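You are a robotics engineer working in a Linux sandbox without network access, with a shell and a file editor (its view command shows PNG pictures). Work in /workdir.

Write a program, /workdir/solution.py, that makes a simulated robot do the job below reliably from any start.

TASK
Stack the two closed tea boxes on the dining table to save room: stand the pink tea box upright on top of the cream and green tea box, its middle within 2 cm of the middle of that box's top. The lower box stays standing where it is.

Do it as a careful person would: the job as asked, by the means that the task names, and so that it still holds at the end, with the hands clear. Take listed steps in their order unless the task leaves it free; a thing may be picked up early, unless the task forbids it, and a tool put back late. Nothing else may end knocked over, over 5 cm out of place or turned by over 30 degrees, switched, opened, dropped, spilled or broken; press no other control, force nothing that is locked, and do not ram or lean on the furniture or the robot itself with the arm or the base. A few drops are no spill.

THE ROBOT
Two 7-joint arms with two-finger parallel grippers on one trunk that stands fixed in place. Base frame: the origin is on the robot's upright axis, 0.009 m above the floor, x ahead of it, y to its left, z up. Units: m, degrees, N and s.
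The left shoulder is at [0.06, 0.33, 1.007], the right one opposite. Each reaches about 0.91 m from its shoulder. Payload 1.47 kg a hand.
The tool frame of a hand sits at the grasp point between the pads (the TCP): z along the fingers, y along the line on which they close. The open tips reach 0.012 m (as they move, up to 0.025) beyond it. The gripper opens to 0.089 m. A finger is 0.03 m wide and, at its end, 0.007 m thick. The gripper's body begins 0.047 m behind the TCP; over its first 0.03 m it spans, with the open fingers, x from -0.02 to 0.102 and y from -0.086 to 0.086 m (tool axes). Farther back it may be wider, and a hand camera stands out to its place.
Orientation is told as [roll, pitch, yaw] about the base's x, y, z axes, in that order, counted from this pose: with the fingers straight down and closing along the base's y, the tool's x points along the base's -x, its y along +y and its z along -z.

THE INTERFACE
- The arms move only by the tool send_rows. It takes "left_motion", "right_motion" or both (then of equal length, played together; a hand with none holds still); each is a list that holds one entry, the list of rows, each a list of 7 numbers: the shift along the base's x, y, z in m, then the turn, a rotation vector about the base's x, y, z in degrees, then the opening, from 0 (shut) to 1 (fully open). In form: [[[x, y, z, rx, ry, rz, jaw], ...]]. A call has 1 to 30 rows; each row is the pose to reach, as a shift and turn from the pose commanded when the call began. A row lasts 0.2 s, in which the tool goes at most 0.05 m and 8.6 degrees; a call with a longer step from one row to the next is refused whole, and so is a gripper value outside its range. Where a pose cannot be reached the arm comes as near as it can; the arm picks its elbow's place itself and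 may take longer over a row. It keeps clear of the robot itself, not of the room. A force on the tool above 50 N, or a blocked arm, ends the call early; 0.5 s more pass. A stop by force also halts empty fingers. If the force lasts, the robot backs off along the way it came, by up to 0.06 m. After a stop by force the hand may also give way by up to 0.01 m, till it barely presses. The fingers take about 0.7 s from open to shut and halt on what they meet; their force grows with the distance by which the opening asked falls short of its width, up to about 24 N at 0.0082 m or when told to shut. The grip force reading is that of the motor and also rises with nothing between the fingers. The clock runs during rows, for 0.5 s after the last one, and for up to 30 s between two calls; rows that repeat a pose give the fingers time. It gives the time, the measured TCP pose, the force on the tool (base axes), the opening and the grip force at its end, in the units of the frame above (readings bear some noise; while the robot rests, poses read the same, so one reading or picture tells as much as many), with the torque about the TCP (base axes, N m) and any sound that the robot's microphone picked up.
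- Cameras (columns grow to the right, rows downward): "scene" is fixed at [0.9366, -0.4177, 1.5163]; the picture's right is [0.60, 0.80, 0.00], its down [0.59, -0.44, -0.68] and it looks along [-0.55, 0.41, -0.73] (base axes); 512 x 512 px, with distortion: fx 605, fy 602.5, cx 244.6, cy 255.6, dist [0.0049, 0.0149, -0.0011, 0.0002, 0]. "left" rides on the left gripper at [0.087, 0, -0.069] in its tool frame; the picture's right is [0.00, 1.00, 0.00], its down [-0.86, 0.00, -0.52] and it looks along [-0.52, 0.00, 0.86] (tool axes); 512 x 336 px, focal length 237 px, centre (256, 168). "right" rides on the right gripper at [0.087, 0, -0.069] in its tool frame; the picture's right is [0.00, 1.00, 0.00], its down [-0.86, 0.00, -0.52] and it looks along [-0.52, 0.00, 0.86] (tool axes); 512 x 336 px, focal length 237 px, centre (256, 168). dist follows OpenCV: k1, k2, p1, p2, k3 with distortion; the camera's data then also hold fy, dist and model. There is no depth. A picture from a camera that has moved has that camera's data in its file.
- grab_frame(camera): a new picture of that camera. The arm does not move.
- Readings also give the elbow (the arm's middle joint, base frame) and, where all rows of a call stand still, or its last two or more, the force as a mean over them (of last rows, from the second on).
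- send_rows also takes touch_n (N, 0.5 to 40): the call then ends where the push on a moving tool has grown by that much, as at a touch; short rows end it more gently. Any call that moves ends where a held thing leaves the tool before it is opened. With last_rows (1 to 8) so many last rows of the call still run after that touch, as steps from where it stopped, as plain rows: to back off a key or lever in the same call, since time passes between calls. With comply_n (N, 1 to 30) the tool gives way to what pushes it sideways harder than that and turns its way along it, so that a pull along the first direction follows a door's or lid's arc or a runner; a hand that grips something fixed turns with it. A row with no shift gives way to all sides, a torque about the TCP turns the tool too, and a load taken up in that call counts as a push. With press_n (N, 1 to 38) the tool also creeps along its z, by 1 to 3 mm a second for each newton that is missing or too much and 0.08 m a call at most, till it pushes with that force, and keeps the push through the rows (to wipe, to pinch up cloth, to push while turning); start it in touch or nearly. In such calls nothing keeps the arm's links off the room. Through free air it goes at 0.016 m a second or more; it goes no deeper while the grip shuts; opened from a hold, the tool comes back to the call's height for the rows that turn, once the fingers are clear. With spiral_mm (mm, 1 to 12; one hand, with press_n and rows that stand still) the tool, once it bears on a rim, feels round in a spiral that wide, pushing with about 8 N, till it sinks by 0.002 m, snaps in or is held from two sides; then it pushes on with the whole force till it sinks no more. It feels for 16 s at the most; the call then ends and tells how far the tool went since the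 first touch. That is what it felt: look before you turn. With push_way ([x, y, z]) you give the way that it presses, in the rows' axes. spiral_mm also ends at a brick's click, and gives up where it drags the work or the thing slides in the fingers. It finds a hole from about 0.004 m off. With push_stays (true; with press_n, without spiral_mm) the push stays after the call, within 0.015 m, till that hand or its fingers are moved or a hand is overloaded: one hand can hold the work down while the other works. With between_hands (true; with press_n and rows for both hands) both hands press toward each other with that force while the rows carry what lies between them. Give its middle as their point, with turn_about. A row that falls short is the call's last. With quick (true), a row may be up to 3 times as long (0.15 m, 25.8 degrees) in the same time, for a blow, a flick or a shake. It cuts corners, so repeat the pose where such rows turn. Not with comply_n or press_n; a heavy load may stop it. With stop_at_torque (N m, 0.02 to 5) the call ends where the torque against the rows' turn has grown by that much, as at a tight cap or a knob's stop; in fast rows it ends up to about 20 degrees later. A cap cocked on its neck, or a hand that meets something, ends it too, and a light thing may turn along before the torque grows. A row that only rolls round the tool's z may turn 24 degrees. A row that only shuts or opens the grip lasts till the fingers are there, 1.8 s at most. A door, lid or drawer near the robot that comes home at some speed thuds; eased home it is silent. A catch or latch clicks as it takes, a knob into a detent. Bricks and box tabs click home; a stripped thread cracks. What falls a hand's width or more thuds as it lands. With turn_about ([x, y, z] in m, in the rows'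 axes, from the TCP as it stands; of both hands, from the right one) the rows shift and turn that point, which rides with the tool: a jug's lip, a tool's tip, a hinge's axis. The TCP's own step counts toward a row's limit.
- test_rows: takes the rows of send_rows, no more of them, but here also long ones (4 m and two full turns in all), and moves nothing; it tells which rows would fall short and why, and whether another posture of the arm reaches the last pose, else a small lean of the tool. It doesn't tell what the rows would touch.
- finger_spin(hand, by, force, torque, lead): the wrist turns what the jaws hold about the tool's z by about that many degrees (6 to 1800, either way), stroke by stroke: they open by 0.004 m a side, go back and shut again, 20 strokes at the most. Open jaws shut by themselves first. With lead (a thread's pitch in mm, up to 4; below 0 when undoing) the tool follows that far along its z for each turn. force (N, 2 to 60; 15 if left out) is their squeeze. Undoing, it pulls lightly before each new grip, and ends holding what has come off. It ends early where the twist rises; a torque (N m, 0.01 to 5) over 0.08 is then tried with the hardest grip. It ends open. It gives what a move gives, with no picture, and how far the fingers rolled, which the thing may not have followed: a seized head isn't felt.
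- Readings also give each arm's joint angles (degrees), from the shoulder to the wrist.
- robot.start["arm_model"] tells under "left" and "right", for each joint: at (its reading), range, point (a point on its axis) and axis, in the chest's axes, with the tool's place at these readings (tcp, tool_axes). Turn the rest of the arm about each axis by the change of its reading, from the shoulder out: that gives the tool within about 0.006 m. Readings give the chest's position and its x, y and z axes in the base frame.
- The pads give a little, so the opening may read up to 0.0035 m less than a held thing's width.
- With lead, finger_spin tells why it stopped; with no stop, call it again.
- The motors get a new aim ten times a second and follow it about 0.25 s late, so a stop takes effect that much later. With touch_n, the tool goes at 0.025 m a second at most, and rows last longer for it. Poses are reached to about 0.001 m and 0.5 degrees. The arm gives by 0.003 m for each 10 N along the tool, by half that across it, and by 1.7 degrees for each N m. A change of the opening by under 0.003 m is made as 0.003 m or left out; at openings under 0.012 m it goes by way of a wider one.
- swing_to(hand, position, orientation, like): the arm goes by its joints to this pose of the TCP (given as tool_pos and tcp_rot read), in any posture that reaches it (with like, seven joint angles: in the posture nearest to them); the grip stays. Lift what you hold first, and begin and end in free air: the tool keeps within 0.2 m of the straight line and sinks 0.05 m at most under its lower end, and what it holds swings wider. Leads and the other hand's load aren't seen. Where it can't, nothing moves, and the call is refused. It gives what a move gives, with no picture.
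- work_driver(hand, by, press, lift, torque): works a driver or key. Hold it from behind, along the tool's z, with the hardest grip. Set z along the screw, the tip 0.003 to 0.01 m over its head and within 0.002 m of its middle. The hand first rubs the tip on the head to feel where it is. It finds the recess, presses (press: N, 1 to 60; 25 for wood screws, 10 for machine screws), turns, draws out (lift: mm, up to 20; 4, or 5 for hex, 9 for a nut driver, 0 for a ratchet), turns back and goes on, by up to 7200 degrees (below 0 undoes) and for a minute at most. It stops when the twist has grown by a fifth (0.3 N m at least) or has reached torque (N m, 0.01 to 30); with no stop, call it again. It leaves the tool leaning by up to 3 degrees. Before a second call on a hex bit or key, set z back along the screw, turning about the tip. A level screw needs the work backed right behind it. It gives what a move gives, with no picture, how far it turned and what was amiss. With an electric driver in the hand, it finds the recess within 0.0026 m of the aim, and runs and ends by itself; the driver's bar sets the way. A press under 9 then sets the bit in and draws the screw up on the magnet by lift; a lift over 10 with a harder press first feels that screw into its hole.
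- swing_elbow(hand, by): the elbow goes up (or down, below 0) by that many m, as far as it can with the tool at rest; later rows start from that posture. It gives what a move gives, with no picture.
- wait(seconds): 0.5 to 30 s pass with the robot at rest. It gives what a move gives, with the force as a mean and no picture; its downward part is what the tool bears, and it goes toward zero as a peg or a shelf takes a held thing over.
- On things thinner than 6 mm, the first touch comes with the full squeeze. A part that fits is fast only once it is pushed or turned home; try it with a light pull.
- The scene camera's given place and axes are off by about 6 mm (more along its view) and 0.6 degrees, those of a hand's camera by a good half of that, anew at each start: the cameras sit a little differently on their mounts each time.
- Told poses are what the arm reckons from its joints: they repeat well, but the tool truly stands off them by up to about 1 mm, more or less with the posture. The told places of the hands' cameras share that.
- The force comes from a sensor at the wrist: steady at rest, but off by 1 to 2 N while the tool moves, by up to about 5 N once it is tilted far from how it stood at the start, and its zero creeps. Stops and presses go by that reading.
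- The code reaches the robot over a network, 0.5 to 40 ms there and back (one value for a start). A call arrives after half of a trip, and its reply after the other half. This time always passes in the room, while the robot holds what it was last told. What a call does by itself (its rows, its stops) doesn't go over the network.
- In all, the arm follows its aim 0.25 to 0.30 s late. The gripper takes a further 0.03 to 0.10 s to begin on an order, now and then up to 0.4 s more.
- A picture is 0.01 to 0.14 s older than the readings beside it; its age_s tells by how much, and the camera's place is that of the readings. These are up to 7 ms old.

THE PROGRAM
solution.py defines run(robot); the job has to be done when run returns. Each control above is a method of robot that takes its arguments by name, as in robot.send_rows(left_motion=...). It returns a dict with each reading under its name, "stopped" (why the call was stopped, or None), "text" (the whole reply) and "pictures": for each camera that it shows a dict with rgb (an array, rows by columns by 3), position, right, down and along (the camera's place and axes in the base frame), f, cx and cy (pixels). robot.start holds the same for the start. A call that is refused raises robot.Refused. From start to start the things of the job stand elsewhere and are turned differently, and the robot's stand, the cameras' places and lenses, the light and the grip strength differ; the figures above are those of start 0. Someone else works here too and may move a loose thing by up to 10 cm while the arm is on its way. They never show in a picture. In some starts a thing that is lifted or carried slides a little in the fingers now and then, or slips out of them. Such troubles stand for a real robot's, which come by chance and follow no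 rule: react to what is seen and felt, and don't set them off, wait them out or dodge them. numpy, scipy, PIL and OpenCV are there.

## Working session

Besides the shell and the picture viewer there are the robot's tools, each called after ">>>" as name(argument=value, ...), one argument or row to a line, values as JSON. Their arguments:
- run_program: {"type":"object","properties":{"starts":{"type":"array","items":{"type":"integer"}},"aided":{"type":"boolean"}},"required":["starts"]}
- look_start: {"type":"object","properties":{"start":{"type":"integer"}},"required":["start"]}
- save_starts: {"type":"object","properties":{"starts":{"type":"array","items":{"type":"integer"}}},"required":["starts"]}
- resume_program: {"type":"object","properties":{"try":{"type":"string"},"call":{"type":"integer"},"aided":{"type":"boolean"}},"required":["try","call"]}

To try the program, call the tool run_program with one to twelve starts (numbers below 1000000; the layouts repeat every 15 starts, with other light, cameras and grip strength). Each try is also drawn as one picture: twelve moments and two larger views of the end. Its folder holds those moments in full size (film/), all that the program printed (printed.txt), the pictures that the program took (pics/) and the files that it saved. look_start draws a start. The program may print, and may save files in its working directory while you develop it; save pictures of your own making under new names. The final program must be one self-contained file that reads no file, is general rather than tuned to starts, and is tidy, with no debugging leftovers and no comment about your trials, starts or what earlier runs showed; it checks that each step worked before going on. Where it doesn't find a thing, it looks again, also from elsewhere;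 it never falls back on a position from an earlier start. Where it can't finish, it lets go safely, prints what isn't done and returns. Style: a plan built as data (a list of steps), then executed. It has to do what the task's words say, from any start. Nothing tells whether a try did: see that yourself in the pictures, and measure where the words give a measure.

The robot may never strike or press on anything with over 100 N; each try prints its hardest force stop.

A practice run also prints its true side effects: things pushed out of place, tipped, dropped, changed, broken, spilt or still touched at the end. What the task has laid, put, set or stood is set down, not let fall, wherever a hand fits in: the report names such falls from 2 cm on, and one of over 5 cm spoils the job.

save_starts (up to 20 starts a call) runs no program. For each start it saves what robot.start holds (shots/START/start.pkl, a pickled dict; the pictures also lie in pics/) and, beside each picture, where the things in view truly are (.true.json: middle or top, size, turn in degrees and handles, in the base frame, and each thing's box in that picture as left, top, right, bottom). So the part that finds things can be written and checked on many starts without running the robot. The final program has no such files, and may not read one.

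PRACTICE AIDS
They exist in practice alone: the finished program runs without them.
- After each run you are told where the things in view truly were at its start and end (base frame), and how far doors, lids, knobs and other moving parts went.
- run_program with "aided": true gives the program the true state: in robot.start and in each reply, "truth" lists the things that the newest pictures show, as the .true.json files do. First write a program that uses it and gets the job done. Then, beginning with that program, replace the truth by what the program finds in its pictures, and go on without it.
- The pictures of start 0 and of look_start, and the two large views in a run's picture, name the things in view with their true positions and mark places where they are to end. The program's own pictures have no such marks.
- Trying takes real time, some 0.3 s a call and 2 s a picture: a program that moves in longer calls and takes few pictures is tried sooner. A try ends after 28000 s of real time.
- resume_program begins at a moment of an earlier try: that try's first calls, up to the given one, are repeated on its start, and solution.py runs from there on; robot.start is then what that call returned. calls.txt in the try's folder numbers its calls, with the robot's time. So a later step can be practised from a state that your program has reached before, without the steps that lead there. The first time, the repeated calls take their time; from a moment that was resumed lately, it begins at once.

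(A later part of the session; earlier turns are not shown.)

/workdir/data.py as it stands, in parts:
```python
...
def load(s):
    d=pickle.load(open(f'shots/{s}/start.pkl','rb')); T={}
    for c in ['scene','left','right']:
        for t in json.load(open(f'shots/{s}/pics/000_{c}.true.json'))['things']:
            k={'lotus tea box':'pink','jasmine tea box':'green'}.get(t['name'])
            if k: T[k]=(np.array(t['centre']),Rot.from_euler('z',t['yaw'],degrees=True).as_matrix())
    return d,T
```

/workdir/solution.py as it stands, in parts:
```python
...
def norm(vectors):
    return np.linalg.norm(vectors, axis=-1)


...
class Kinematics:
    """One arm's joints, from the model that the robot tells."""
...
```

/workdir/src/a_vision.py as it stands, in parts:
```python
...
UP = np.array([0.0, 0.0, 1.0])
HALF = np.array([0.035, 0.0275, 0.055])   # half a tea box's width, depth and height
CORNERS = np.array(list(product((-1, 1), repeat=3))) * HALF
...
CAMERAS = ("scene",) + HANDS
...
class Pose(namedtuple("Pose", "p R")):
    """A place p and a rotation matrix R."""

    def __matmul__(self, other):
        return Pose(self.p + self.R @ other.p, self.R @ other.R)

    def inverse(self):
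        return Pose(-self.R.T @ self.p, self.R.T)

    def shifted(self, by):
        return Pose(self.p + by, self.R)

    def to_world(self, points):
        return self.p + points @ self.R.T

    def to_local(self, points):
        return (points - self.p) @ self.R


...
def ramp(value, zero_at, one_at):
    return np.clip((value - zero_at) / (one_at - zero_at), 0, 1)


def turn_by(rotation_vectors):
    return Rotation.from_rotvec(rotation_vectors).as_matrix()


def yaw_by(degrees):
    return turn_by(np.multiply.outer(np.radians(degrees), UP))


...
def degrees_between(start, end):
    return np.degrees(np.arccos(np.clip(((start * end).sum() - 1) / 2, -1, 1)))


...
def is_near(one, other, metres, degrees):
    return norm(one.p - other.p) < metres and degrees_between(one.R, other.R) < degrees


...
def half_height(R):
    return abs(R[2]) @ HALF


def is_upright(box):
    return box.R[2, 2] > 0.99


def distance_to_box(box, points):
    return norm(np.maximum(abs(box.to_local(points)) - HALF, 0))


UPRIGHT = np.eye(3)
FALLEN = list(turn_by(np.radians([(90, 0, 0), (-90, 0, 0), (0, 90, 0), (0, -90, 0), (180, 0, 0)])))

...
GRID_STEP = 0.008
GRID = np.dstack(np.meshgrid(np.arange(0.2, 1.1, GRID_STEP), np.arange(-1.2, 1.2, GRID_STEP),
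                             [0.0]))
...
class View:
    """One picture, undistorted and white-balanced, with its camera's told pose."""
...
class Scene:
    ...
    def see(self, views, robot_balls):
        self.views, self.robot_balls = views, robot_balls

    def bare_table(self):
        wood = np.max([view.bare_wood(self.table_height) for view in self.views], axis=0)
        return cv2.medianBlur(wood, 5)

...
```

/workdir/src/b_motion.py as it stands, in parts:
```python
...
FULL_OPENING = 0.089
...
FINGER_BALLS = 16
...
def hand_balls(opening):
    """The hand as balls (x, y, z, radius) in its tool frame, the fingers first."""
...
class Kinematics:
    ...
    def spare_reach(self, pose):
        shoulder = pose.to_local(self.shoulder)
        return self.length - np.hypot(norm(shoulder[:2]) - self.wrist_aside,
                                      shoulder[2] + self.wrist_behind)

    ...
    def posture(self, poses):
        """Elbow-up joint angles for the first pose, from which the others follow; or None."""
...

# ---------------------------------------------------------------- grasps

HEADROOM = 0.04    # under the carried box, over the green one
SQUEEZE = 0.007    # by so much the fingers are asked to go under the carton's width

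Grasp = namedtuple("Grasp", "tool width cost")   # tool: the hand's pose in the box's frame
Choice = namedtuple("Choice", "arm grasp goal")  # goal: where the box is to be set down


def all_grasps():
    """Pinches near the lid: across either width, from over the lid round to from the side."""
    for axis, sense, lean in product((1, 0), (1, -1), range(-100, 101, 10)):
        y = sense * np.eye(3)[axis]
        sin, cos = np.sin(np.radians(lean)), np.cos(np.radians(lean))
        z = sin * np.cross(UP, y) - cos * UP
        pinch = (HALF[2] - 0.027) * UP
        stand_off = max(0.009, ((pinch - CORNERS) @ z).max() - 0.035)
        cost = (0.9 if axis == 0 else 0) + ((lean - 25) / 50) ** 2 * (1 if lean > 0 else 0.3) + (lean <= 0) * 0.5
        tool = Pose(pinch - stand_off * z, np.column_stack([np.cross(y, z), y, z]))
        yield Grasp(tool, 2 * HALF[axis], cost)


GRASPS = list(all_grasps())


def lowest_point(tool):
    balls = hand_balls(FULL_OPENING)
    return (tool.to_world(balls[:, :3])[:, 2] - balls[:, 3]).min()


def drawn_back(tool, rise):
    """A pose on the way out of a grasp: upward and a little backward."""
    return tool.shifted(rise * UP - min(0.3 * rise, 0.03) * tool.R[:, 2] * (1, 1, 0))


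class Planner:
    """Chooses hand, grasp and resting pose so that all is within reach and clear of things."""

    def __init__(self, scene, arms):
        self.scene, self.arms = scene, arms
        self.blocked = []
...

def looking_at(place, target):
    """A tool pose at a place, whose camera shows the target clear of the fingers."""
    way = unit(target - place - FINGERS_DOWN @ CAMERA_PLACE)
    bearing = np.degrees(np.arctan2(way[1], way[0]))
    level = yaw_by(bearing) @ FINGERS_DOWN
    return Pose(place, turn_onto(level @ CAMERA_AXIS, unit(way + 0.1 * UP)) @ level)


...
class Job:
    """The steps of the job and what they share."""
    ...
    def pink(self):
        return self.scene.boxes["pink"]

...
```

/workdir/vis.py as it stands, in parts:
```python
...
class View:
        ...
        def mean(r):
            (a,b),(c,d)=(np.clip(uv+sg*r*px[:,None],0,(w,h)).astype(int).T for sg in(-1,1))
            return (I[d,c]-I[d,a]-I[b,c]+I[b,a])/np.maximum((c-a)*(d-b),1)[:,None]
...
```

```bash
cd /workdir && cat src/z_debug.py build.sh t6.py dbg.py data.py
```

```text
import time as _time, pickle as _pickle
np.set_printoptions(precision=4, suppress=True, linewidth=160)
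_T = {}
def _fmt(b): return f"{b.p} rpy {Rotation.from_matrix(b.R).as_euler('xyz', degrees=True).round(1)}"
def _err(k, b):
    t = _T.get(k)
    return f"ERR {((b.p - t['centre']) * 1000).round(1)} tilt {t['tilt']} yaw {t['yaw']}" if t else ''
_attempt = attempt
def attempt(step, job):
    t = _time.process_time(); ok = _attempt(step, job); a = job.arm
    print(f"[{job.arms[0].readings['clock']}] {step.name} ok={ok} cpu={_time.process_time()-t:.1f}",
          *((a.side, _fmt(a.pose), 'w', float(a.reading('gripper_width')), float(a.reading('gripper_force')), a.reading('wrist_force').tolist()) if a else ''))
    if step.action is Job.choose_grasp and ok:
        print('   grasp', job.grasp.width, 'lean', round(np.degrees(np.arctan2(job.grasp.tool.R[2, 0], -job.grasp.tool.R[2, 2]))), 'goal', _fmt(job.goal), job.stacking)
    return ok
_upd = Scene._update
def _u(s, k, f):
    _upd(s, k, f); print('     saw', k, _fmt(s.boxes[k]), *[f"{x.view.camera[0]}{x.score:.2f}" for x in f], _err(k, s.boxes[k]))
Scene._update = _u
_lh = Scene.locate_held
def _l(s, g, ax):
    ok = _lh(s, g, ax); b = s.boxes['pink']
    sc = [f"{v.camera[0]}{s._matcher(v, 'pink', g).sighting(b.shifted(s.fusion.seeming_shift(v, b.p)[0])).score:.2f}" for v in s.views]
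    print('     held', ok, _fmt(b), *sc, 'slid', ((b.p - g.p) * 1000).round(1), round(degrees_between(b.R, g.R), 1), _err('pink', b)); return ok
Scene.locate_held = _l
_send = Arm._send
def _s(s, rows, **o):
    ok = _send(s, rows, **o); r = s.readings
    extra = [l for l in r['text'].split('\n') if not l.startswith(('left_', 'right_', 'chest', 'clock')) and 'allow a turn' not in l]
    if extra: print('     !', r['clock'], s.pose.p, s.reading('wrist_force'), [e.split('; the comm')[0][:170] for e in extra])
    return ok
Arm._send = _s
class _Rec:
    def __init__(s, r): s.r, s.start, s.Refused, s.log = r, r.start, r.Refused, []
    def __getattr__(s, n):
        def f(**k):
            try: out = getattr(s.r, n)(**k)
            except s.Refused as e: print('     REFUSED', n, e); s.log.append((n, k, str(e))); raise
            s.log.append((n, k, out))
            if n == 'swing_to' and out['stopped']: print('     ! swing', out['stopped'])
            if n == 'test_rows' and 'short' in out['text']: print('     ? ', out['text'][:200])
            for t in out.get('truth') or []:
                if t['name'] in ('lotus tea box', 'jasmine tea box'): _T['pink' if t['name'][0] == 'l' else 'green'] = t
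            return out
        return f
def _before(robot): pass
_run = run
def run(robot):
    import contextlib
    rec = _Rec(robot)
    try:
        with open('log.txt', 'w') as f, contextlib.redirect_stdout(f):
            _before(rec); rec.log.clear(); _run(rec)
    finally:
        _pickle.dump((rec.start, rec.log), open('rec.pkl', 'wb'))
    print(''.join(l for l in open('log.txt') if l.startswith(('Could', 'Done', 'Not'))))
cd /workdir; cat src/a_vision.py src/b_motion.py "$@" > solution.py
import time
from solution import *; from data import load
for s in range(15):
    d,T=load(s)
    class R: start=d
    j=Job(R); j.scene.boxes={k:Pose(*v) for k,v in T.items()}; j.scene.table_height=T['green'][0][2]-.055
    t=time.time(); c=j.planner.straight_to_stack(j.pink)
    if not c: print(s,None); continue
    a,g,goal=c; k=a.kinematics; tool=j.pink@g.tool
    q=k.posture([j.planner.hover(tool),tool,j.planner.over(tool,j.pink),j.planner.over(goal@g.tool,goal),goal@g.tool])
    print(s,a.side,g.width,round(np.degrees(np.arctan2(g.tool.R[2,0],-g.tool.R[2,2]))),'spare',round(k.spare_reach(tool),3),round(k.spare_reach(goal@g.tool),3),'strain',round(j.planner.strain(a,tool),2),round(j.planner.strain(a,goal@g.tool),2),'turn',round(degrees_between(goal.R,j.pink.R)),round(degrees_between(goal.R,j.green.R)),np.degrees(q).round() if q is not None else None,round(time.time()-t,1))
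import sys,json,glob; sys.path.insert(0,'src')
from a_vision import *; from mont import mont,Image
np.set_printoptions(precision=4,suppress=True,linewidth=150)
def view(f):
    p=json.load(open(f[:-3]+'json')); p['rgb']=np.array(Image.open(f).convert('RGB')); return View(f.split('_')[-1][:-4],p)
def draw(v,pose,im=None,col=(0,255,255)):
    im=v.rgb.clip(0,255).astype(np.uint8) if im is None else im
    c=v.project(pose.to_world(CORNERS))
    for i in range(8):
        for b in(1,2,4):
            if not i&b: cv2.line(im,tuple((c[i]*16).clip(-1e5,1e5).astype(int).tolist()),tuple((c[i|b]*16).clip(-1e5,1e5).astype(int).tolist()),col,1,cv2.LINE_AA,4)
    return im
def pad(im): return np.pad(im,((0,512-len(im)),(0,0),(0,0)))
def rpy(R): return Rotation.from_matrix(R).as_euler('xyz',degrees=True).round(1)
import pickle,json,numpy as np,os
from scipy.spatial.transform import Rotation as Rot
def load(s):
    d=pickle.load(open(f'shots/{s}/start.pkl','rb')); T={}
    for c in ['scene','left','right']:
        for t in json.load(open(f'shots/{s}/pics/000_{c}.true.json'))['things']:
            k={'lotus tea box':'pink','jasmine tea box':'green'}.get(t['name'])
            if k: T[k]=(np.array(t['centre']),Rot.from_euler('z',t['yaw'],degrees=True).as_matrix())
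    return d,T
```

>>> run_program(
  starts=[8,10,11,12,13,14],
)

```text
start 8: the program ran to its end; ended at 34 s after 37 calls; force stops 0; side effects: none; picture: runs/010_start8/film.png
truly, at the start (base frame, m): lotus tea box middle [0.515, -0.016, 0.796], turned 127.0 degrees; jasmine tea box middle [0.671, 0.085, 0.796], turned 121.0 degrees
truly, at the end (base frame, m): lotus tea box middle [0.672, 0.085, 0.906], turned 120.0 degrees; jasmine tea box middle [0.671, 0.085, 0.796], turned 121.0 degrees; chilli salt jar lid middle [0.883, 0.001, 0.824], turned -132.0 degrees; chilli salt jar middle [0.883, 0.001, 0.785], turned -132.0 degrees; tissue packet middle [0.786, -0.181, 0.761], turned -42.0 degrees; wiping cloth middle [0.92, 0.276, 0.744], its own corners [[0.886, 0.415, 0.744], [0.782, 0.248, 0.744], [0.95, 0.143, 0.744], [1.054, 0.31, 0.744]], 100% lying open
Done: the pink box stands on the green one, 1 mm from the middle of its top.

start 10: the program ran to its end; ended at 34 s after 37 calls; force stops 0; side effects: none; picture: runs/010_start10/film.png
truly, at the start (base frame, m): lotus tea box middle [0.561, 0.007, 0.786], turned -87.0 degrees; jasmine tea box middle [0.685, 0.052, 0.786], turned -103.0 degrees
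truly, at the end (base frame, m): lotus tea box middle [0.685, 0.053, 0.896], turned -104.0 degrees; jasmine tea box middle [0.685, 0.052, 0.786], turned -103.0 degrees; chilli salt jar lid middle [0.874, 0.0, 0.814], turned -132.0 degrees; chilli salt jar middle [0.874, 0.0, 0.775], turned -132.0 degrees; tissue packet middle [0.776, -0.181, 0.751], turned -42.0 degrees; celadon tea cup middle [0.922, -0.125, 0.753], turned -132.0 degrees; celadon tea cup middle [0.97, -0.073, 0.753], turned -132.0 degrees
Done: the pink box stands on the green one, 1 mm from the middle of its top.

start 11: the program ran to its end; ended at 58 s after 60 calls; force stops 0; side effects: none; picture: runs/010_start11/film.png
truly, at the start (base frame, m): lotus tea box middle [0.661, -0.262, 0.8], turned -73.0 degrees; jasmine tea box middle [0.749, -0.027, 0.8], turned -55.0 degrees
truly, at the end (base frame, m): lotus tea box middle [0.749, -0.025, 0.91], turned -56.0 degrees; jasmine tea box middle [0.749, -0.027, 0.8], turned -55.0 degrees; chilli salt jar lid middle [0.936, -0.175, 0.829], turned -142.0 degrees; chilli salt jar middle [0.936, -0.175, 0.789], turned -142.0 degrees; tissue packet middle [0.809, -0.338, 0.765], turned -52.0 degrees; wiping cloth middle [1.019, 0.09, 0.748], its own corners [[1.009, 0.233, 0.748], [0.878, 0.086, 0.748], [1.026, -0.047, 0.748], [1.157, 0.101, 0.748]], 100% lying open
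Could not carry the pink box over its goal: the pink box is not in the fingers.
Done: the pink box stands on the green one, 2 mm from the middle of its top.

start 12: the program ran to its end; ended at 34 s after 37 calls; force stops 0; side effects: none; picture: runs/010_start12/film.png
truly, at the start (base frame, m): lotus tea box middle [0.572, -0.077, 0.791], turned 49.0 degrees; jasmine tea box middle [0.757, 0.025, 0.791], turned 30.0 degrees
truly, at the end (base frame, m): lotus tea box middle [0.759, 0.024, 0.901], turned 29.0 degrees; jasmine tea box middle [0.757, 0.025, 0.791], turned 30.0 degrees; chilli salt jar lid middle [0.918, -0.087, 0.819], turned -142.0 degrees; chilli salt jar middle [0.918, -0.087, 0.78], turned -142.0 degrees; tissue packet middle [0.791, -0.25, 0.756], turned -52.0 degrees; celadon tea cup middle [0.944, -0.218, 0.758], turned -142.0 degrees; celadon tea cup middle [0.999, -0.175, 0.758], turned -142.0 degrees; wiping cloth middle [1.001, 0.178, 0.739], its own corners [[0.991, 0.321, 0.739], [0.86, 0.174, 0.739], [1.008, 0.041, 0.739], [1.139, 0.188, 0.739]], 100% lying open
Done: the pink box stands on the green one, 2 mm from the middle of its top.

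start 13: the program ran to its end; ended at 38 s after 37 calls; force stops 0; side effects: none; picture: runs/010_start13/film.png
truly, at the start (base frame, m): lotus tea box middle [0.621, 0.141, 0.802], turned 44.0 degrees; jasmine tea box middle [0.691, 0.223, 0.802], turned 147.0 degrees
truly, at the end (base frame, m): lotus tea box middle [0.692, 0.222, 0.912], turned -33.0 degrees; jasmine tea box middle [0.691, 0.223, 0.802], turned 147.0 degrees; chilli salt jar lid middle [0.938, 0.108, 0.83], turned -129.0 degrees; chilli salt jar middle [0.938, 0.108, 0.791], turned -129.0 degrees; wiping cloth middle [0.96, 0.385, 0.75], its own corners [[0.919, 0.522, 0.75], [0.825, 0.35, 0.75], [0.998, 0.253, 0.75], [1.093, 0.426, 0.75]], 100% lying open
Done: the pink box stands on the green one, 0 mm from the middle of its top.

start 14: the program ran to its end; ended at 35 s after 45 calls; force stops 0; side effects: lotus box tipped; picture: runs/010_start14/film.png
truly, at the start (base frame, m): lotus tea box middle [0.749, 0.19, 0.798], turned 34.0 degrees; jasmine tea box middle [0.66, -0.089, 0.798], turned 109.0 degrees
truly, at the end (base frame, m): lotus tea box middle [0.765, -0.029, 0.778], turned 61.0 degrees; jasmine tea box middle [0.66, -0.089, 0.798], turned 109.0 degrees; chilli salt jar lid middle [0.894, 0.034, 0.826], turned -129.0 degrees; chilli salt jar middle [0.894, 0.034, 0.787], turned -129.0 degrees; tissue packet middle [0.809, -0.157, 0.763], turned -45.0 degrees; celadon tea cup middle [0.949, -0.089, 0.765], turned -129.0 degrees
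solution.py:546: UserWarning: Gimbal lock detected. Setting third angle to zero since it is not possible to uniquely determine all angles.
  self._update(kind, found)
Could not carry the pink box over its goal: the pink box is not in the fingers.
Could not choose hand and grasp: no grasp reaches both boxes.
Could not choose hand and grasp: no grasp reaches both boxes.
Could not choose hand and grasp: no grasp reaches both boxes.
Could not choose hand and grasp: no grasp reaches both boxes.
Could not choose hand and grasp: no grasp reaches both boxes.
Could not choose hand and grasp: no grasp reaches both boxes.
Could not choose hand and grasp: no grasp reaches both boxes.
Not done: the pink tea box does not stand on the middle of the cream and green one.
```

View /workdir/runs/010_start14/film.png

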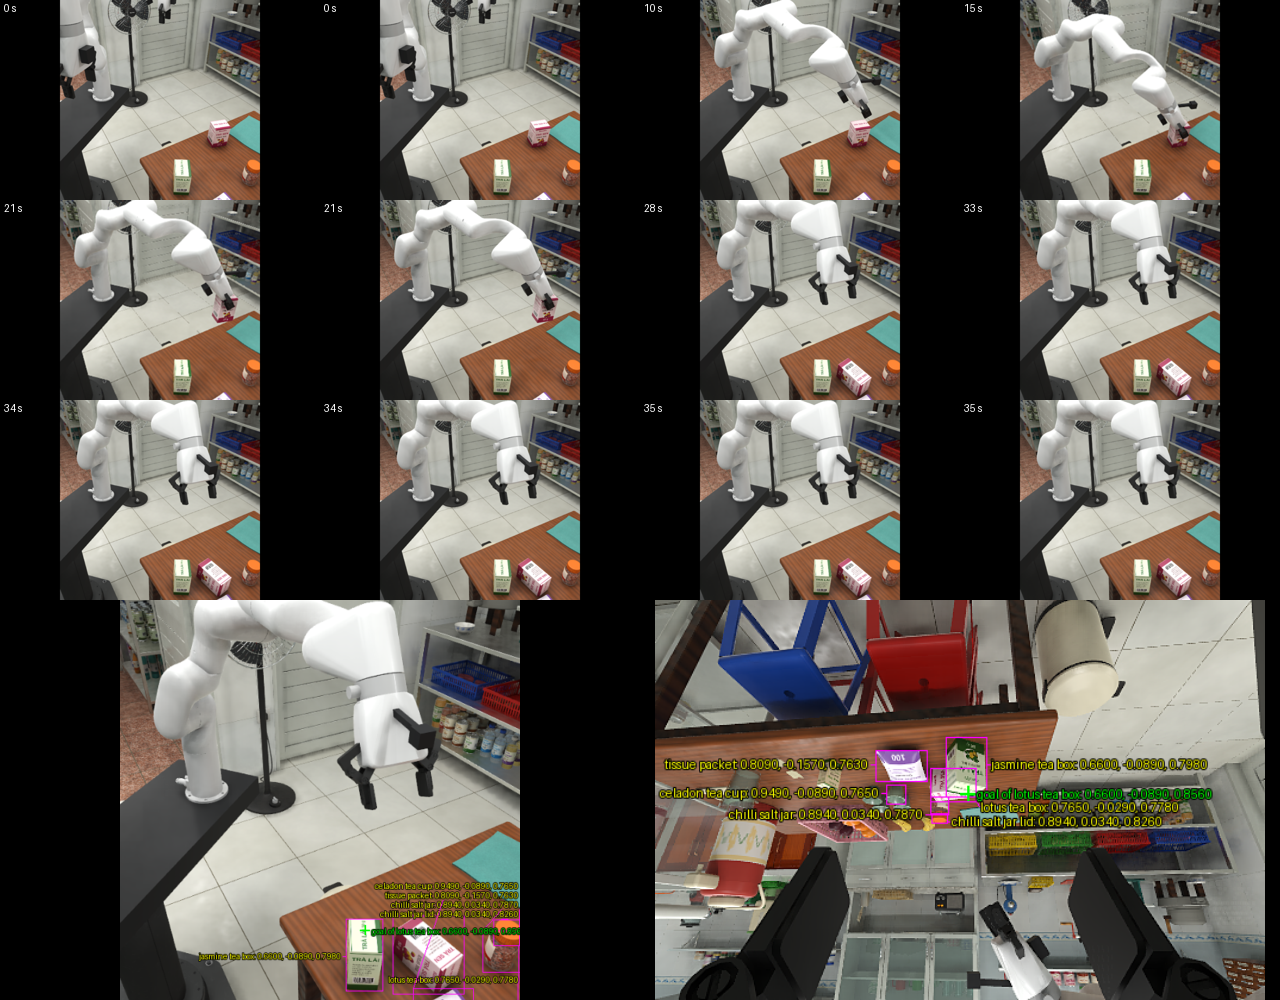

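```bash
cd /workdir && head -60 runs/010_start14/log.txt; echo; grep -n -B6 -A8 "left the tool" runs/010_start11/log.txt; cat runs/010_start14/calls.txt | head -40
```

```text
     saw green [ 0.6603 -0.0909  0.7933] rpy [  0.    0.  107.9] s0.84 r0.76 
     saw pink [0.753  0.1871 0.7971] rpy [ 0.   0.  35.1] l0.79 s0.77 
[0.0] find both tea boxes ok=True cpu=1.7
[0.0] choose hand and grasp ok=True cpu=0.0 left [0.3326 0.6231 1.1466] rpy [180.   -0.1 180. ] w 0.0888 0.0 [0.0, 0.0, 0.0]
   grasp 0.055 lean 30 goal [ 0.6603 -0.0909  0.9033] rpy [  0.    0.  -72.1] True
[7.1] post the free hand to watch ok=True cpu=0.0 left [0.3326 0.6231 1.1466] rpy [180.   -0.1 180. ] w 0.0888 0.0 [-0.3, -0.2, -0.1]
[10.0] hover over the pink box ok=True cpu=0.0 left [0.737  0.1772 0.9505] rpy [-179.9  -29.9   34.8] w 0.0888 0.1 [0.1, -0.5, 0.1]
     saw green [ 0.6621 -0.0895  0.7942] rpy [  0.    0.  108.1] s0.87 r0.77 
     saw pink [0.75   0.19   0.7988] rpy [ 0.   0.  34.9] s0.77 l0.95 r0.73 
[10.0] look at both boxes from near by ok=True cpu=0.3 left [0.737  0.1772 0.9505] rpy [-179.9  -29.9   34.8] w 0.0888 0.1 [0.1, -0.5, 0.1]
     saw pink [0.7498 0.19   0.7993] rpy [ 0.   0.  34.9] s0.76 l0.77 r0.71 
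[15.5] reach round the pink box ok=True cpu=0.3 left [0.7467 0.1877 0.8337] rpy [-179.9  -29.9   34.9] w 0.0888 0.0 [-0.2, 0.0, 0.1]
[18.8] grip the pink box ok=True cpu=0.0 left [0.7468 0.1875 0.8343] rpy [179.9 -30.4  35. ] w 0.0522 12.8 [-0.4, -0.5, 0.1]
     held True [0.7497 0.1896 0.9447] rpy [-0.4  0.1 35.2] s0.70 l0.72 r0.74 slid [-0.7  0.1  0.8] 0.7 
     saw green [ 0.6613 -0.0887  0.7968] rpy [  0.    0.  108.2] s0.87 r0.77 
[20.9] lift the pink box ok=True cpu=0.5 left [0.7465 0.1868 0.9796] rpy [179.9 -30.4  35. ] w 0.0522 12.6 [-0.2, -0.3, -0.7]
     ! 24.6 [ 0.6801 -0.0214  0.9805] [ 0.  -0.1  0.3] ['heard: thud', 'stopped in row 13 (left hand): the held thing left the tool']
Could not carry the pink box over its goal: the pink box is not in the fingers.
[24.6] carry the pink box over its goal ok=False cpu=0.0 left [ 0.6801 -0.0214  0.9805] rpy [-179.7  -30.5  -47.9] w 0.0481 0.2 [0.0, -0.1, 0.3]
[27.7] let go safely ok=True cpu=0.0 left [ 0.6697 -0.0101  1.0965] rpy [-179.7  -30.4  -47.9] w 0.0888 0.1 [0.3, -0.5, 0.1]
     saw green [ 0.6606 -0.0891  0.7976] rpy [  0.    0.  108.3] s0.85 l0.82 r0.71 
     saw pink [ 0.7657 -0.0266  0.7774] rpy [148.1 -90.    0. ] s0.86 l0.96 
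[27.7] find both tea boxes ok=True cpu=5.5 left [ 0.6697 -0.0101  1.0965] rpy [-179.7  -30.4  -47.9] w 0.0888 0.1 [0.3, -0.5, 0.1]
Could not choose hand and grasp: no grasp reaches both boxes.
[27.7] choose hand and grasp ok=False cpu=0.0 left [ 0.6697 -0.0101  1.0965] rpy [-179.7  -30.4  -47.9] w 0.0888 0.1 [0.3, -0.5, 0.1]
[27.7] let go safely ok=True cpu=0.0 left [ 0.6697 -0.0101  1.0965] rpy [-179.7  -30.4  -47.9] w 0.0888 0.1 [0.3, -0.5, 0.1]
     saw green [ 0.6607 -0.089   0.7981] rpy [  0.    0.  108.4] s0.85 l0.81 r0.71 
     saw pink [ 0.7658 -0.0266  0.7778] rpy [148.2 -90.    0. ] s0.82 l0.95 
[27.7] find both tea boxes ok=True cpu=0.3 left [ 0.6697 -0.0101  1.0965] rpy [-179.7  -30.4  -47.9] w 0.0888 0.1 [0.3, -0.5, 0.1]
Could not choose hand and grasp: no grasp reaches both boxes.
[27.7] choose hand and grasp ok=False cpu=0.0 left [ 0.6697 -0.0101  1.0965] rpy [-179.7  -30.4  -47.9] w 0.0888 0.1 [0.3, -0.5, 0.1]
[27.7] let go safely ok=True cpu=0.0 left [ 0.6697 -0.0101  1.0965] rpy [-179.7  -30.4  -47.9] w 0.0888 0.1 [0.3, -0.5, 0.1]
     saw green [ 0.6608 -0.0889  0.7984] rpy [  0.    0.  108.5] s0.85 l0.81 r0.71 
     saw pink [ 0.7658 -0.0266  0.778 ] rpy [148.3 -90.    0. ] s0.82 l0.95 
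[27.7] find both tea boxes ok=True cpu=0.3 left [ 0.6697 -0.0101  1.0965] rpy [-179.7  -30.4  -47.9] w 0.0888 0.1 [0.3, -0.5, 0.1]
Could not choose hand and grasp: no grasp reaches both boxes.
[27.7] choose hand and grasp ok=False cpu=0.0 left [ 0.6697 -0.0101  1.0965] rpy [-179.7  -30.4  -47.9] w 0.0888 0.1 [0.3, -0.5, 0.1]
[27.7] let go safely ok=True cpu=0.0 left [ 0.6697 -0.0101  1.0965] rpy [-179.7  -30.4  -47.9] w 0.0888 0.1 [0.3, -0.5, 0.1]
     saw green [ 0.6609 -0.0888  0.7987] rpy [  0.    0.  108.6] s0.85 l0.81 r0.71 
     saw pink [ 0.7658 -0.0265  0.7782] rpy [148.3 -90.    0. ] s0.82 l0.95 
[27.7] find both tea boxes ok=True cpu=0.4 left [ 0.6697 -0.0101  1.0965] rpy [-179.7  -30.4  -47.9] w 0.0888 0.1 [0.3, -0.5, 0.1]
Could not choose hand and grasp: no grasp reaches both boxes.
[27.7] choose hand and grasp ok=False cpu=0.0 left [ 0.6697 -0.0101  1.0965] rpy [-179.7  -30.4  -47.9] w 0.0888 0.1 [0.3, -0.5, 0.1]
[27.7] let go safely ok=True cpu=0.0 left [ 0.6697 -0.0101  1.0965] rpy [-179.7  -30.4  -47.9] w 0.0888 0.1 [0.3, -0.5, 0.1]
     saw green [ 0.661  -0.0888  0.7988] rpy [  0.    0.  108.6] s0.85 l0.82 r0.71 
     saw pink [ 0.7658 -0.0265  0.7783] rpy [148.3 -90.    0. ] s0.82 l0.96 
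[27.7] find both tea boxes ok=True cpu=0.4 left [ 0.6697 -0.0101  1.0965] rpy [-179.7  -30.4  -47.9] w 0.0888 0.1 [0.3, -0.5, 0.1]
Could not choose hand and grasp: no grasp reaches both boxes.
[27.7] choose hand and grasp ok=False cpu=0.0 left [ 0.6697 -0.0101  1.0965] rpy [-179.7  -30.4  -47.9] w 0.0888 0.1 [0.3, -0.5, 0.1]
[27.7] let go safely ok=True cpu=0.0 left [ 0.6697 -0.0101  1.0965] rpy [-179.7  -30.4  -47.9] w 0.0888 0.1 [0.3, -0.5, 0.1]
     saw green [ 0.661  -0.0887  0.7989] rpy [  0.    0.  108.6] s0.85 l0.81 r0.71 
     saw pink [ 0.7658 -0.0264  0.7785] rpy [148.3 -90.    0. ] s0.82 l0.94 
[27.7] find both tea boxes ok=True cpu=0.4 left [ 0.6697 -0.0101  1.0965] rpy [-179.7  -30.4  -47.9] w 0.0888 0.1 [0.3, -0.5, 0.1]
Could not choose hand and grasp: no grasp reaches both boxes.
[27.7] choose hand and grasp ok=False cpu=0.0 left [ 0.6697 -0.0101  1.0965] rpy [-179.7  -30.4  -47.9] w 0.0888 0.1 [0.3, -0.5, 0.1]
[27.7] let go safely ok=True cpu=0.0 left [ 0.6697 -0.0101  1.0965] rpy [-179.7  -30.4  -47.9] w 0.0888 0.1 [0.3, -0.5, 0.1]
     saw green [ 0.661  -0.0886  0.7991] rpy [  0.    0.  108.7] s0.85 l0.81 r0.71 
     saw pink [ 0.7658 -0.0264  0.7785] rpy [148.3 -90.    0. ] s0.82 l0.94 
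[27.7] find both tea boxes ok=True cpu=0.4 left [ 0.6697 -0.0101  1.0965] rpy [-179.7  -30.4  -47.9] w 0.0888 0.1 [0.3, -0.5, 0.1]
Could not choose hand and grasp: no grasp reaches both boxes.

11-     saw pink [ 0.6621 -0.2613  0.8007] rpy [  0.    0.  -73.3] s0.77 l0.67 r0.82 
12-[18.0] reach round the pink box ok=True cpu=0.2 right [ 0.6614 -0.2554  0.8357] rpy [179.9 -40.  -73. ] w 0.0888 0.1 [0.3, 0.0, 0.1]
13-[20.6] grip the pink box ok=True cpu=0.0 right [ 0.6612 -0.2552  0.8361] rpy [179.9 -39.9 -73. ] w 0.0521 10.4 [0.6, 0.2, 1.3]
14-     held True [ 0.663  -0.2615  0.9502] rpy [ -0.4  -0.4 -73.1] s0.71 l0.73 r0.60 slid [ 0.7 -0.7  0.7] 0.5 
15-     saw green [ 0.7517 -0.0265  0.8008] rpy [  0.    0.  -55.1] s0.86 l0.73 
16-[22.7] lift the pink box ok=True cpu=0.5 right [ 0.6608 -0.2553  0.9844] rpy [179.8 -39.9 -72.9] w 0.0521 9.4 [0.1, -0.3, -0.8]
17:     ! 25.6 [ 0.7339 -0.0576  0.9857] [ 0.3  0.1 -0.1] ['heard: thud', 'stopped in row 9 (right hand): the held thing left the tool']
18-Could not carry the pink box over its goal: the pink box is not in the fingers.
19-[25.6] carry the pink box over its goal ok=False cpu=0.0 right [ 0.7339 -0.0576  0.9857] rpy [-179.9  -39.6  -19.1] w 0.0477 0.0 [0.3, 0.1, -0.1]
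20-[28.8] let go safely ok=True cpu=0.0 right [ 0.7156 -0.0512  1.1028] rpy [-179.9  -39.4  -19.1] w 0.0888 0.1 [0.4, 0.1, -0.3]
21-     saw green [ 0.7499 -0.027   0.8003] rpy [  0.    0.  -55.2] s0.83 l0.72 r0.82 
22-     saw pink [ 0.7236 -0.1048  0.8   ] rpy [  0.    0.  -31.4] r0.80 l0.75 
23-[28.8] find both tea boxes ok=True cpu=1.3 right [ 0.7156 -0.0512  1.1028] rpy [-179.9  -39.4  -19.1] w 0.0888 0.1 [0.4, 0.1, -0.3]
24-[28.8] choose hand and grasp ok=True cpu=0.0 right [ 0.7156 -0.0512  1.1028] rpy [-179.9  -39.4  -19.1] w 0.0888 0.1 [0.4, 0.1, -0.3]
25-   grasp 0.07 lean 30 goal [ 0.7499 -0.027   0.9103] rpy [  0.    0.  -55.2] True
1 0.0 s grab_frame
2 0.1 s grab_frame
3 0.1 s grab_frame
4 7.1 s swing_to
5 10.0 s swing_to
6 10.0 s test_rows
7 10.0 s grab_frame
8 10.1 s grab_frame
9 10.1 s grab_frame
10 12.3 s send_rows
11 15.5 s send_rows
12 15.5 s grab_frame
13 15.5 s grab_frame
14 15.6 s grab_frame
15 17.1 s send_rows
16 18.8 s send_rows
17 20.9 s send_rows
18 21.0 s grab_frame
19 21.0 s grab_frame
20 21.1 s grab_frame
21 21.5 s test_rows
22 24.6 s send_rows
23 25.9 s send_rows
24 27.7 s send_rows
25 27.7 s grab_frame
26 27.7 s grab_frame
27 27.8 s grab_frame
28 33.0 s grab_frame
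29 33.0 s grab_frame
30 33.0 s grab_frame
31 33.4 s grab_frame
32 33.4 s grab_frame
33 33.5 s grab_frame
34 33.8 s grab_frame
35 33.8 s grab_frame
36 33.9 s grab_frame
37 34.3 s grab_frame
38 34.3 s grab_frame
39 34.4 s grab_frame
40 34.8 s grab_frame
```

```bash
cd /workdir && grep -h "held" runs/*/log.txt | grep -o "slid.*" | cut -c1-40 | awk '{print}' | sort | uniq | awk -F'[][]' '{split($2,a," "); d=sqrt(a[1]^2+a[2]^2+a[3]^2); if (d>3) print}' ; grep -c "left the tool" runs/*/log.txt; cat > t8.py <<'E'
import time,sys
from solution import *; from data import load
d,T=load(0)
k=Kinematics(d,'left'); print(k.length,k.wrist_aside,k.wrist_behind,np.degrees(k.limits))
for s in range(15):
    d,T=load(s); print(s,T['pink'][0],T['green'][0], min(norm((T['pink'][0]-[.06,y,0])[:2]) for y in(.33,-.33)).round(3), min(norm((T['green'][0]-[.06,y,0])[:2]) for y in(.33,-.33)).round(3))
E
python3 t8.py; nproc
```

```text
slid [ 0.8  0.2 -3.6] 0.8 ERR [ 1.9 -1.3
slid [ 3.2 -0.5 -3.5] 2.5 
runs/007_start0/log.txt:0
runs/007_start1/log.txt:0
runs/007_start2/log.txt:1
runs/007_start3/log.txt:0
runs/007_start4/log.txt:0
runs/007_start5/log.txt:0
runs/008_start1/log.txt:0
runs/008_start2/log.txt:0
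runs/008_start5/log.txt:1
runs/009_start1/log.txt:0
runs/009_start6/log.txt:0
runs/009_start7/log.txt:0
runs/009_start9/log.txt:0
runs/010_start10/log.txt:0
runs/010_start11/log.txt:1
runs/010_start12/log.txt:0
runs/010_start13/log.txt:0
runs/010_start14/log.txt:1
runs/010_start8/log.txt:0
0.6488838611659842 0.07595847672614887 0.24685865000000012 [[-169. -110. -169.    3. -169.  -89. -169.]
 [ 169.  112.  169.  175.  169.  172.  169.]]
0 [ 0.618 -0.166  0.786] [ 0.761 -0.08   0.786] 0.582 0.744
1 [0.644 0.012 0.796] [0.799 0.001 0.796] 0.665 0.809
2 [ 0.714 -0.185  0.802] [0.832 0.023 0.802] 0.67 0.831
3 [0.666 0.102 0.794] [0.806 0.152 0.794] 0.647 0.767
4 [ 0.804 -0.166  0.79 ] [ 0.628 -0.149  0.79 ] 0.762 0.596
5 [0.708 0.06  0.805] [ 0.634 -0.014  0.805] 0.702 0.655
6 [ 0.572 -0.068  0.794] [ 0.722 -0.133  0.794] 0.575 0.691
7 [0.564 0.417 0.788] [0.501 0.716 0.788] 0.511 0.586
8 [ 0.515 -0.016  0.796] [0.671 0.085 0.796] 0.553 0.658
9 [ 0.827 -0.041  0.794] [ 0.766 -0.151  0.794] 0.82 0.728
10 [0.561 0.007 0.786] [0.685 0.052 0.786] 0.596 0.684
11 [ 0.661 -0.262  0.8  ] [ 0.749 -0.027  0.8  ] 0.605 0.753
12 [ 0.572 -0.077  0.791] [0.757 0.025 0.791] 0.571 0.761
13 [0.621 0.141 0.802] [0.691 0.223 0.802] 0.592 0.64
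14 [0.749 0.19  0.798] [ 0.66  -0.089  0.798] 0.703 0.647
2
```

```bash
cd /workdir && cp -r src src_v1 && python3 - <<'E'
import re
a=open('src/a_vision.py').read()
a=a.replace('''    """A place p and a rotation matrix R."""

    def __matmul__(self, other):
        return Pose(self.p + self.R @ other.p, self.R @ other.R)
''','''    """A place p and a rotation matrix R, or arrays of them."""

    def __matmul__(self, other):
        return Pose(self.to_world(other.p), self.R @ other.R)
''')
a=a.replace('''        return self.p + points @ self.R.T
''','''        return self.p + np.einsum("...ij,...j->...i", self.R, points)
''').replace('''        return (points - self.p) @ self.R
''','''        return np.einsum("...ji,...j->...i", self.R, points - self.p)
''')
a=a.replace('''np.clip(((start * end).sum() - 1) / 2, -1, 1)''','''np.clip(((start * end).sum((-1, -2)) - 1) / 2, -1, 1)''')
a=a.replace('''    return norm(one.p - other.p) < metres and degrees_between(one.R, other.R) < degrees
''','''    return (norm(one.p - other.p) < metres) & (degrees_between(one.R, other.R) < degrees)
''')
open('src/a_vision.py','w').write(a)

b=open('src/b_motion.py').read()
b=b.replace('''        return self.length - np.hypot(norm(shoulder[:2]) - self.wrist_aside,
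                                      shoulder[2] + self.wrist_behind)''','''        return self.length - np.hypot(norm(shoulder[..., :2]) - self.wrist_aside,
                                      shoulder[..., 2] + self.wrist_behind)''')
i=b.index('# ---------------------------------------------------------------- grasps'); j=b.index('def looking_at')
b=b[:i]+'''# ---------------------------------------------------------------- grasps

HEADROOM = 0.04    # under the carried box, over the green one
SQUEEZE = 0.007    # by so much the fingers are asked to go under the carton's width
REGRASP_COST = 5

Grasp = namedtuple("Grasp", "tool width cost")     # tool: the hand's pose in the box's frame
Goal = namedtuple("Goal", "pose on_green cost")    # where the box may be set down
Move = namedtuple("Move", "arm grasp goal")


def all_grasps():
    """Pinches near the lid or the foot, across either width, from end-on round to side-on."""
    for end, axis, sense, lean in product((UP, -UP), (1, 0), (1, -1), range(-100, 101, 10)):
        y = sense * np.eye(3)[axis]
        z = np.sin(np.radians(lean)) * np.cross(end, y) - np.cos(np.radians(lean)) * end
        pinch = (HALF[2] - 0.027) * end
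        stand_off = max(0.009, ((pinch - CORNERS) @ z).max() - 0.035)
        tool = Pose(pinch - stand_off * z, np.column_stack([np.cross(y, z), y, z]))
        leaning = ((lean - 25) / 50) ** 2
        cost = (0.9 if axis == 0 else 0) + (leaning if lean > 0 else 0.5 + 0.3 * leaning)
        yield Grasp(tool, 2 * HALF[axis], cost)


def bundle(poses):
    return Pose(*map(np.array, zip(*poses)))


GRASPS = list(all_grasps())
GRASP_TOOLS = bundle(grasp.tool for grasp in GRASPS)


def lowest_point(tool):
    balls = hand_balls(FULL_OPENING)
    return (tool.to_world(balls[:, :3])[:, 2] - balls[:, 3]).min()


def drawn_back(tool, rise):
    """A pose on the way out of a grasp: upward and a little backward."""
    return tool.shifted(rise * UP - min(0.3 * rise, 0.03) * tool.R[..., 2] * (1, 1, 0))


class Planner:
    """Chooses hand, grasp and resting pose so that all is within reach and clear of things."""

    def __init__(self, scene, arms):
        self.scene, self.arms = scene, arms
        self.blocked = {arm: [] for arm in arms}

    def strains(self, arm, tools):
        """How awkward it is to open the hand at each of these poses; infinite where it can't be."""
        spare = np.minimum(arm.kinematics.spare_reach(tools),
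                           arm.kinematics.spare_reach(tools.shifted(HEADROOM * UP)))
        balls = hand_balls(FULL_OPENING)[:, None]
        points = np.array([drawn_back(tools, rise).to_world(balls[..., :3]) for rise in (0, 0.05)])
        gap = (distance_to_box(self.scene.boxes["green"], points) - balls[..., 3]).min((0, 1))
        heights = points[0, ..., 2] - balls[..., 3] - self.scene.table_height
        body_height = heights[FINGER_BALLS:].min(0)
        to_shoulder = tools.to_local(arm.kinematics.shoulder)
        twist = abs(np.degrees(np.arctan2(to_shoulder[:, 1], -to_shoulder[:, 0])))
        failures = sum(is_near(tools, pose, 0.03, 15) for pose in self.blocked[arm])
        possible = ((spare > 0.006) & (spare < 0.42) & (gap > 0.004)
                    & (heights.min(0) > 0.006) & (body_height > 0.025))
        cost = (2 * ramp(spare, 0.07, 0) ** 2 + 3 * ramp(gap, 0.025, 0) + ramp(twist, 90, 180)
                + 2 * ramp(body_height, 0.1, 0.02) + 2 * failures)
        return np.where(possible, cost, np.inf)

    def over(self, tool, box):
        """The tool's pose with the box lifted from where it rests to carrying height."""
        lowest = max(self.scene.table_height + 2 * HALF[2], box.p[2] - half_height(box.R))
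        return tool.shifted((lowest + HEADROOM + HALF[2] - box.p[2]) * UP)

    def hover(self, tool):
        """A pose above a grasp, high enough to swing to and from."""
        tops = [box.p[2] + half_height(box.R) for box in self.scene.boxes.values()]
        return drawn_back(tool, max(0, max(tops) + 0.075 - lowest_point(tool)))

    def goals_on_green(self):
        """Upright on the middle of the green box; flush edges are preferred."""
        green = self.scene.boxes["green"]
        return [Goal(Pose(green.p + 2 * HALF * UP, yaw_by(yaw) @ green.R), True, 0.4 * (yaw % 180 > 0))
                for yaw in range(0, 360, 15)]

    def goals_on_table(self, origin):
        """Upright or lying: where the box has rested, or near the robot with bare wood all round."""
        room = cv2.distanceTransform(self.scene.bare_table(), cv2.DIST_L2, 5) * GRID_STEP
        bare = GRID[::5, ::5][room[::5, ::5] > 0.07]
        remoteness = np.min([norm(bare - arm.kinematics.shoulder) for arm in self.arms], axis=0)
        spots = np.vstack([origin.p, bare[np.argsort(remoteness)]])[:, :2]
        spots = spots[norm(spots - self.scene.boxes["green"].p[:2]) > 0.125][:6]
        return [Goal(Pose(np.r_[spot, self.scene.table_height + half_height(rest)], yaw_by(yaw) @ rest),
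                     False, 3 * norm(spot - origin.p[:2]))
                for spot in spots for rest in [UPRIGHT] + LYING for yaw in range(0, 360, 30)]

    def has_posture(self, arm, grasp, box):
        tool = box @ grasp.tool
        return arm.kinematics.posture([self.over(tool, box), tool]) is not None

    def best_goal(self, arm, grasp, goals):
        """The easiest of these goals for a box that is held in this way, or None."""
        poses = bundle(goal.pose for goal in goals)
        costs = (self.strains(arm, poses @ grasp.tool) + [goal.cost for goal in goals]
                 + degrees_between(poses.R, self.scene.boxes["pink"].R) / 200)
        return next((goals[i] for i in np.argsort(costs)
                     if costs[i] < np.inf and self.has_posture(arm, grasp, goals[i].pose)), None)

    def next_move(self):
        """The first move of the easiest way onto the green box, or None.

        Where no grasp serves both ends, the way leads over the table, to change the grasp.
        """
        start = self.scene.boxes["pink"]
        goals = self.goals_on_green() + self.goals_on_table(start)
        holds = list(product(self.arms, GRASPS))
        strains = np.array([np.concatenate([self.strains(arm, pose @ GRASP_TOOLS) for arm in self.arms])
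                            for pose in [start] + [goal.pose for goal in goals]])
        taking = strains + [grasp.cost for _, grasp in holds]
        setting = strains[1:] + [[goal.cost] for goal in goals]
        onward = np.array([[0 if goal.on_green else np.inf] for goal in goals])
        for _ in range(2):
            regrasping = REGRASP_COST + taking[1:] + (setting + onward).min(0)
            onward = np.minimum(onward, regrasping.min(1, keepdims=True))
        turning = [[degrees_between(start.R, goal.pose.R) / 200] for goal in goals]
        costs = taking[0] + turning + setting + onward
        while costs.min() < np.inf:
            goal, hold = np.unravel_index(costs.argmin(), costs.shape)
            if not self.has_posture(*holds[hold], start):
                costs[:, hold] = np.inf
            elif not self.has_posture(*holds[hold], goals[goal].pose):
                costs[goal, hold] = np.inf
            else:
                return Move(*holds[hold], goals[goal])
        return None


'''+b[j:]
open('src/b_motion.py','w').write(b)
a=open('src/a_vision.py').read()
a=a.replace('''FALLEN = list(turn_by(np.radians([(90, 0, 0), (-90, 0, 0), (0, 90, 0), (0, -90, 0), (180, 0, 0)])))''','''LYING = list(turn_by(np.radians([(90, 0, 0), (-90, 0, 0), (0, 90, 0), (0, -90, 0)])))
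FALLEN = LYING + [np.diag([1.0, -1.0, -1.0])]''')
open('src/a_vision.py','w').write(a)
E
cat src/a_vision.py src/b_motion.py > cur.py
cat > t9.py <<'E'
import time,sys,pickle
from cur import *; from data import load
np.set_printoptions(precision=3,suppress=True,linewidth=150)
def setup(s):
    d,T=load(s)
    class R: start=d
    j=Job(R); j.scene.boxes={k:Pose(*v) for k,v in T.items()}; j.scene.table_height=T['green'][0][2]-.055
    j.scene.see([View(c,d['pictures'][c]) for c in CAMERAS],np.zeros((0,4)))
    return j
def desc(m):
    if m is None: return 'NONE'
    g=m.grasp
    return f"{m.arm.side[0]} w{g.width} {'lid' if g.tool.p[2]>0 else 'foot'} lean{round(np.degrees(np.arctan2(g.tool.R[2,0],-g.tool.R[2,2])))}->{'G' if m.goal.on_green else 'up' if is_upright(m.goal.pose) else 'lie'}"
def chain(j):
    out=[]
    for _ in range(4):
        m=j.planner.next_move(); out.append(m)
        if m is None or m.goal.on_green: break
        j.scene.boxes['pink']=m.goal.pose
    return out
surf=np.array(list(product(np.linspace(-1,1,7),repeat=3)))*HALF
def fall(j,p0,rng):
    table=cv2.morphologyEx(j.scene.bare_table(),cv2.MORPH_CLOSE,np.ones((21,21)))
    pts=GRID[table>0]
    while True:
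        rest=LYING[rng.integers(4)]; R=yaw_by(rng.uniform(0,360))@rest
        p=p0+(j.green.p-p0)*rng.uniform()+rng.normal(0,.05,3); p[2]=j.scene.table_height+half_height(R)
        b=Pose(p,R)
        if distance_to_box(j.green,b.to_world(surf)).min()>0.003 and norm(pts[:,:2]-p[:2]).min()<.01: return b
if __name__=='__main__':
    rng=np.random.default_rng(1); res=[]
    for s in range(15):
        j=setup(s); p0=j.pink.p; t=time.time()
        print(s,'upright:',[desc(m) for m in chain(j)],round(time.time()-t,1), len(j.planner.goals_on_table(j.pink))//60)
        for _ in range(int(sys.argv[1])):
            b=fall(j,p0,rng); j.scene.boxes['pink']=b; c=chain(j); ok=c[-1] is not None and c[-1].goal.on_green
            res.append((s,b,ok,len(c)))
            if not ok: print('    ',b.p,'dist',[round(norm((b.p-a.kinematics.shoulder)[:2]),2) for a in j.arms],'axis',b.R[:,2],'gap',distance_to_box(j.green,b.to_world(surf)).min().round(3),(b.p-j.green.p)[:2],[desc(m) for m in c])
    print(np.mean([r[2] for r in res]),np.bincount([r[3] for r in res if r[2]]))
E
time python3 t9.py 10
```

```text
0 upright: ['r w0.055 lid lean30->G'] 0.7 6
     [ 0.695 -0.116  0.766] dist [np.float64(0.78), np.float64(0.67)] axis [ 0.469 -0.883  0.   ] gap 0.008 [-0.066 -0.036] ['NONE']
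     [ 0.69  -0.062  0.766] dist [np.float64(0.74), np.float64(0.68)] axis [0.407 0.913 0.   ] gap 0.008 [-0.071  0.018] ['NONE']
1 upright: ['l w0.055 lid lean50->G'] 0.7 6
     [ 0.732 -0.046  0.768] dist [np.float64(0.77), np.float64(0.73)] axis [ 0.38  -0.925  0.   ] gap 0.015 [-0.067 -0.047] ['NONE']
2 upright: ['l w0.055 lid lean60->G'] 0.7 6
     [ 0.755 -0.21   0.782] dist [np.float64(0.88), np.float64(0.71)] axis [ 0.065 -0.998  0.   ] gap 0.148 [-0.077 -0.233] ['NONE']
3 upright: ['l w0.055 lid lean40->G'] 0.7 6
4 upright: ['r w0.055 lid lean30->G'] 0.7 6
     [ 0.821 -0.144  0.762] dist [np.float64(0.9), np.float64(0.78)] axis [-0.162 -0.987  0.   ] gap 0.115 [0.193 0.005] ['NONE']
     [ 0.638 -0.069  0.762] dist [np.float64(0.7), np.float64(0.63)] axis [ 0.975 -0.223  0.   ] gap 0.01 [0.01 0.08] ['NONE']
5 upright: ['r w0.07 lid lean20->G'] 0.7 6
     [0.752 0.07  0.785] dist [np.float64(0.74), np.float64(0.8)] axis [0.219 0.976 0.   ] gap 0.048 [0.118 0.084] ['NONE']
6 upright: ['r w0.055 lid lean30->G'] 0.7 6
7 upright: ['l w0.055 lid lean20->G'] 0.7 6
8 upright: ['l w0.055 lid lean20->G'] 0.7 6
9 upright: ['r w0.055 lid lean30->G'] 0.7 6
     [ 0.882 -0.114  0.774] dist [np.float64(0.93), np.float64(0.85)] axis [-0.959  0.282  0.   ] gap 0.019 [0.116 0.037] ['NONE']
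     [ 0.817 -0.049  0.774] dist [np.float64(0.85), np.float64(0.81)] axis [-0.247  0.969  0.   ] gap 0.027 [0.051 0.102] ['NONE']
     [ 0.86  -0.02   0.766] dist [np.float64(0.87), np.float64(0.86)] axis [-0.304 -0.953  0.   ] gap 0.072 [0.094 0.131] ['NONE']
     [ 0.845 -0.066  0.774] dist [np.float64(0.88), np.float64(0.83)] axis [-0.216 -0.976  0.   ] gap 0.023 [0.079 0.085] ['NONE']
     [ 0.868 -0.044  0.766] dist [np.float64(0.89), np.float64(0.86)] axis [0.582 0.813 0.   ] gap 0.057 [0.102 0.107] ['NONE']
     [ 0.834 -0.028  0.774] dist [np.float64(0.85), np.float64(0.83)] axis [-0.049  0.999  0.   ] gap 0.051 [0.068 0.123] ['NONE']
10 upright: ['r w0.055 lid lean40->G'] 0.7 6
     [0.762 0.087 0.766] dist [np.float64(0.74), np.float64(0.82)] axis [ 0.838 -0.546  0.   ] gap 0.003 [0.077 0.035] ['NONE']
11 upright: ['r w0.055 lid lean30->G'] 0.6 6
     [ 0.778 -0.206  0.78 ] dist [np.float64(0.9), np.float64(0.73)] axis [ 0.01 -1.    0.  ] gap 0.08 [ 0.029 -0.179] ['NONE']
12 upright: ['r w0.055 lid lean40->G'] 0.7 6
13 upright: ['l w0.055 lid lean20->G'] 0.7 6
14 upright: ['l w0.055 lid lean30->G'] 0.6 6
     [ 0.719 -0.036  0.778] dist [np.float64(0.75), np.float64(0.72)] axis [-0.828  0.561  0.   ] gap 0.009 [0.059 0.053] ['NONE']
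     [0.716 0.021 0.77 ] dist [np.float64(0.73), np.float64(0.74)] axis [ 0.999 -0.033  0.   ] gap 0.035 [0.056 0.11 ] ['NONE']
0.8866666666666667 [  0 125   8]
real	2m0.181s
user	2m0.158s
sys	0m0.110s
```

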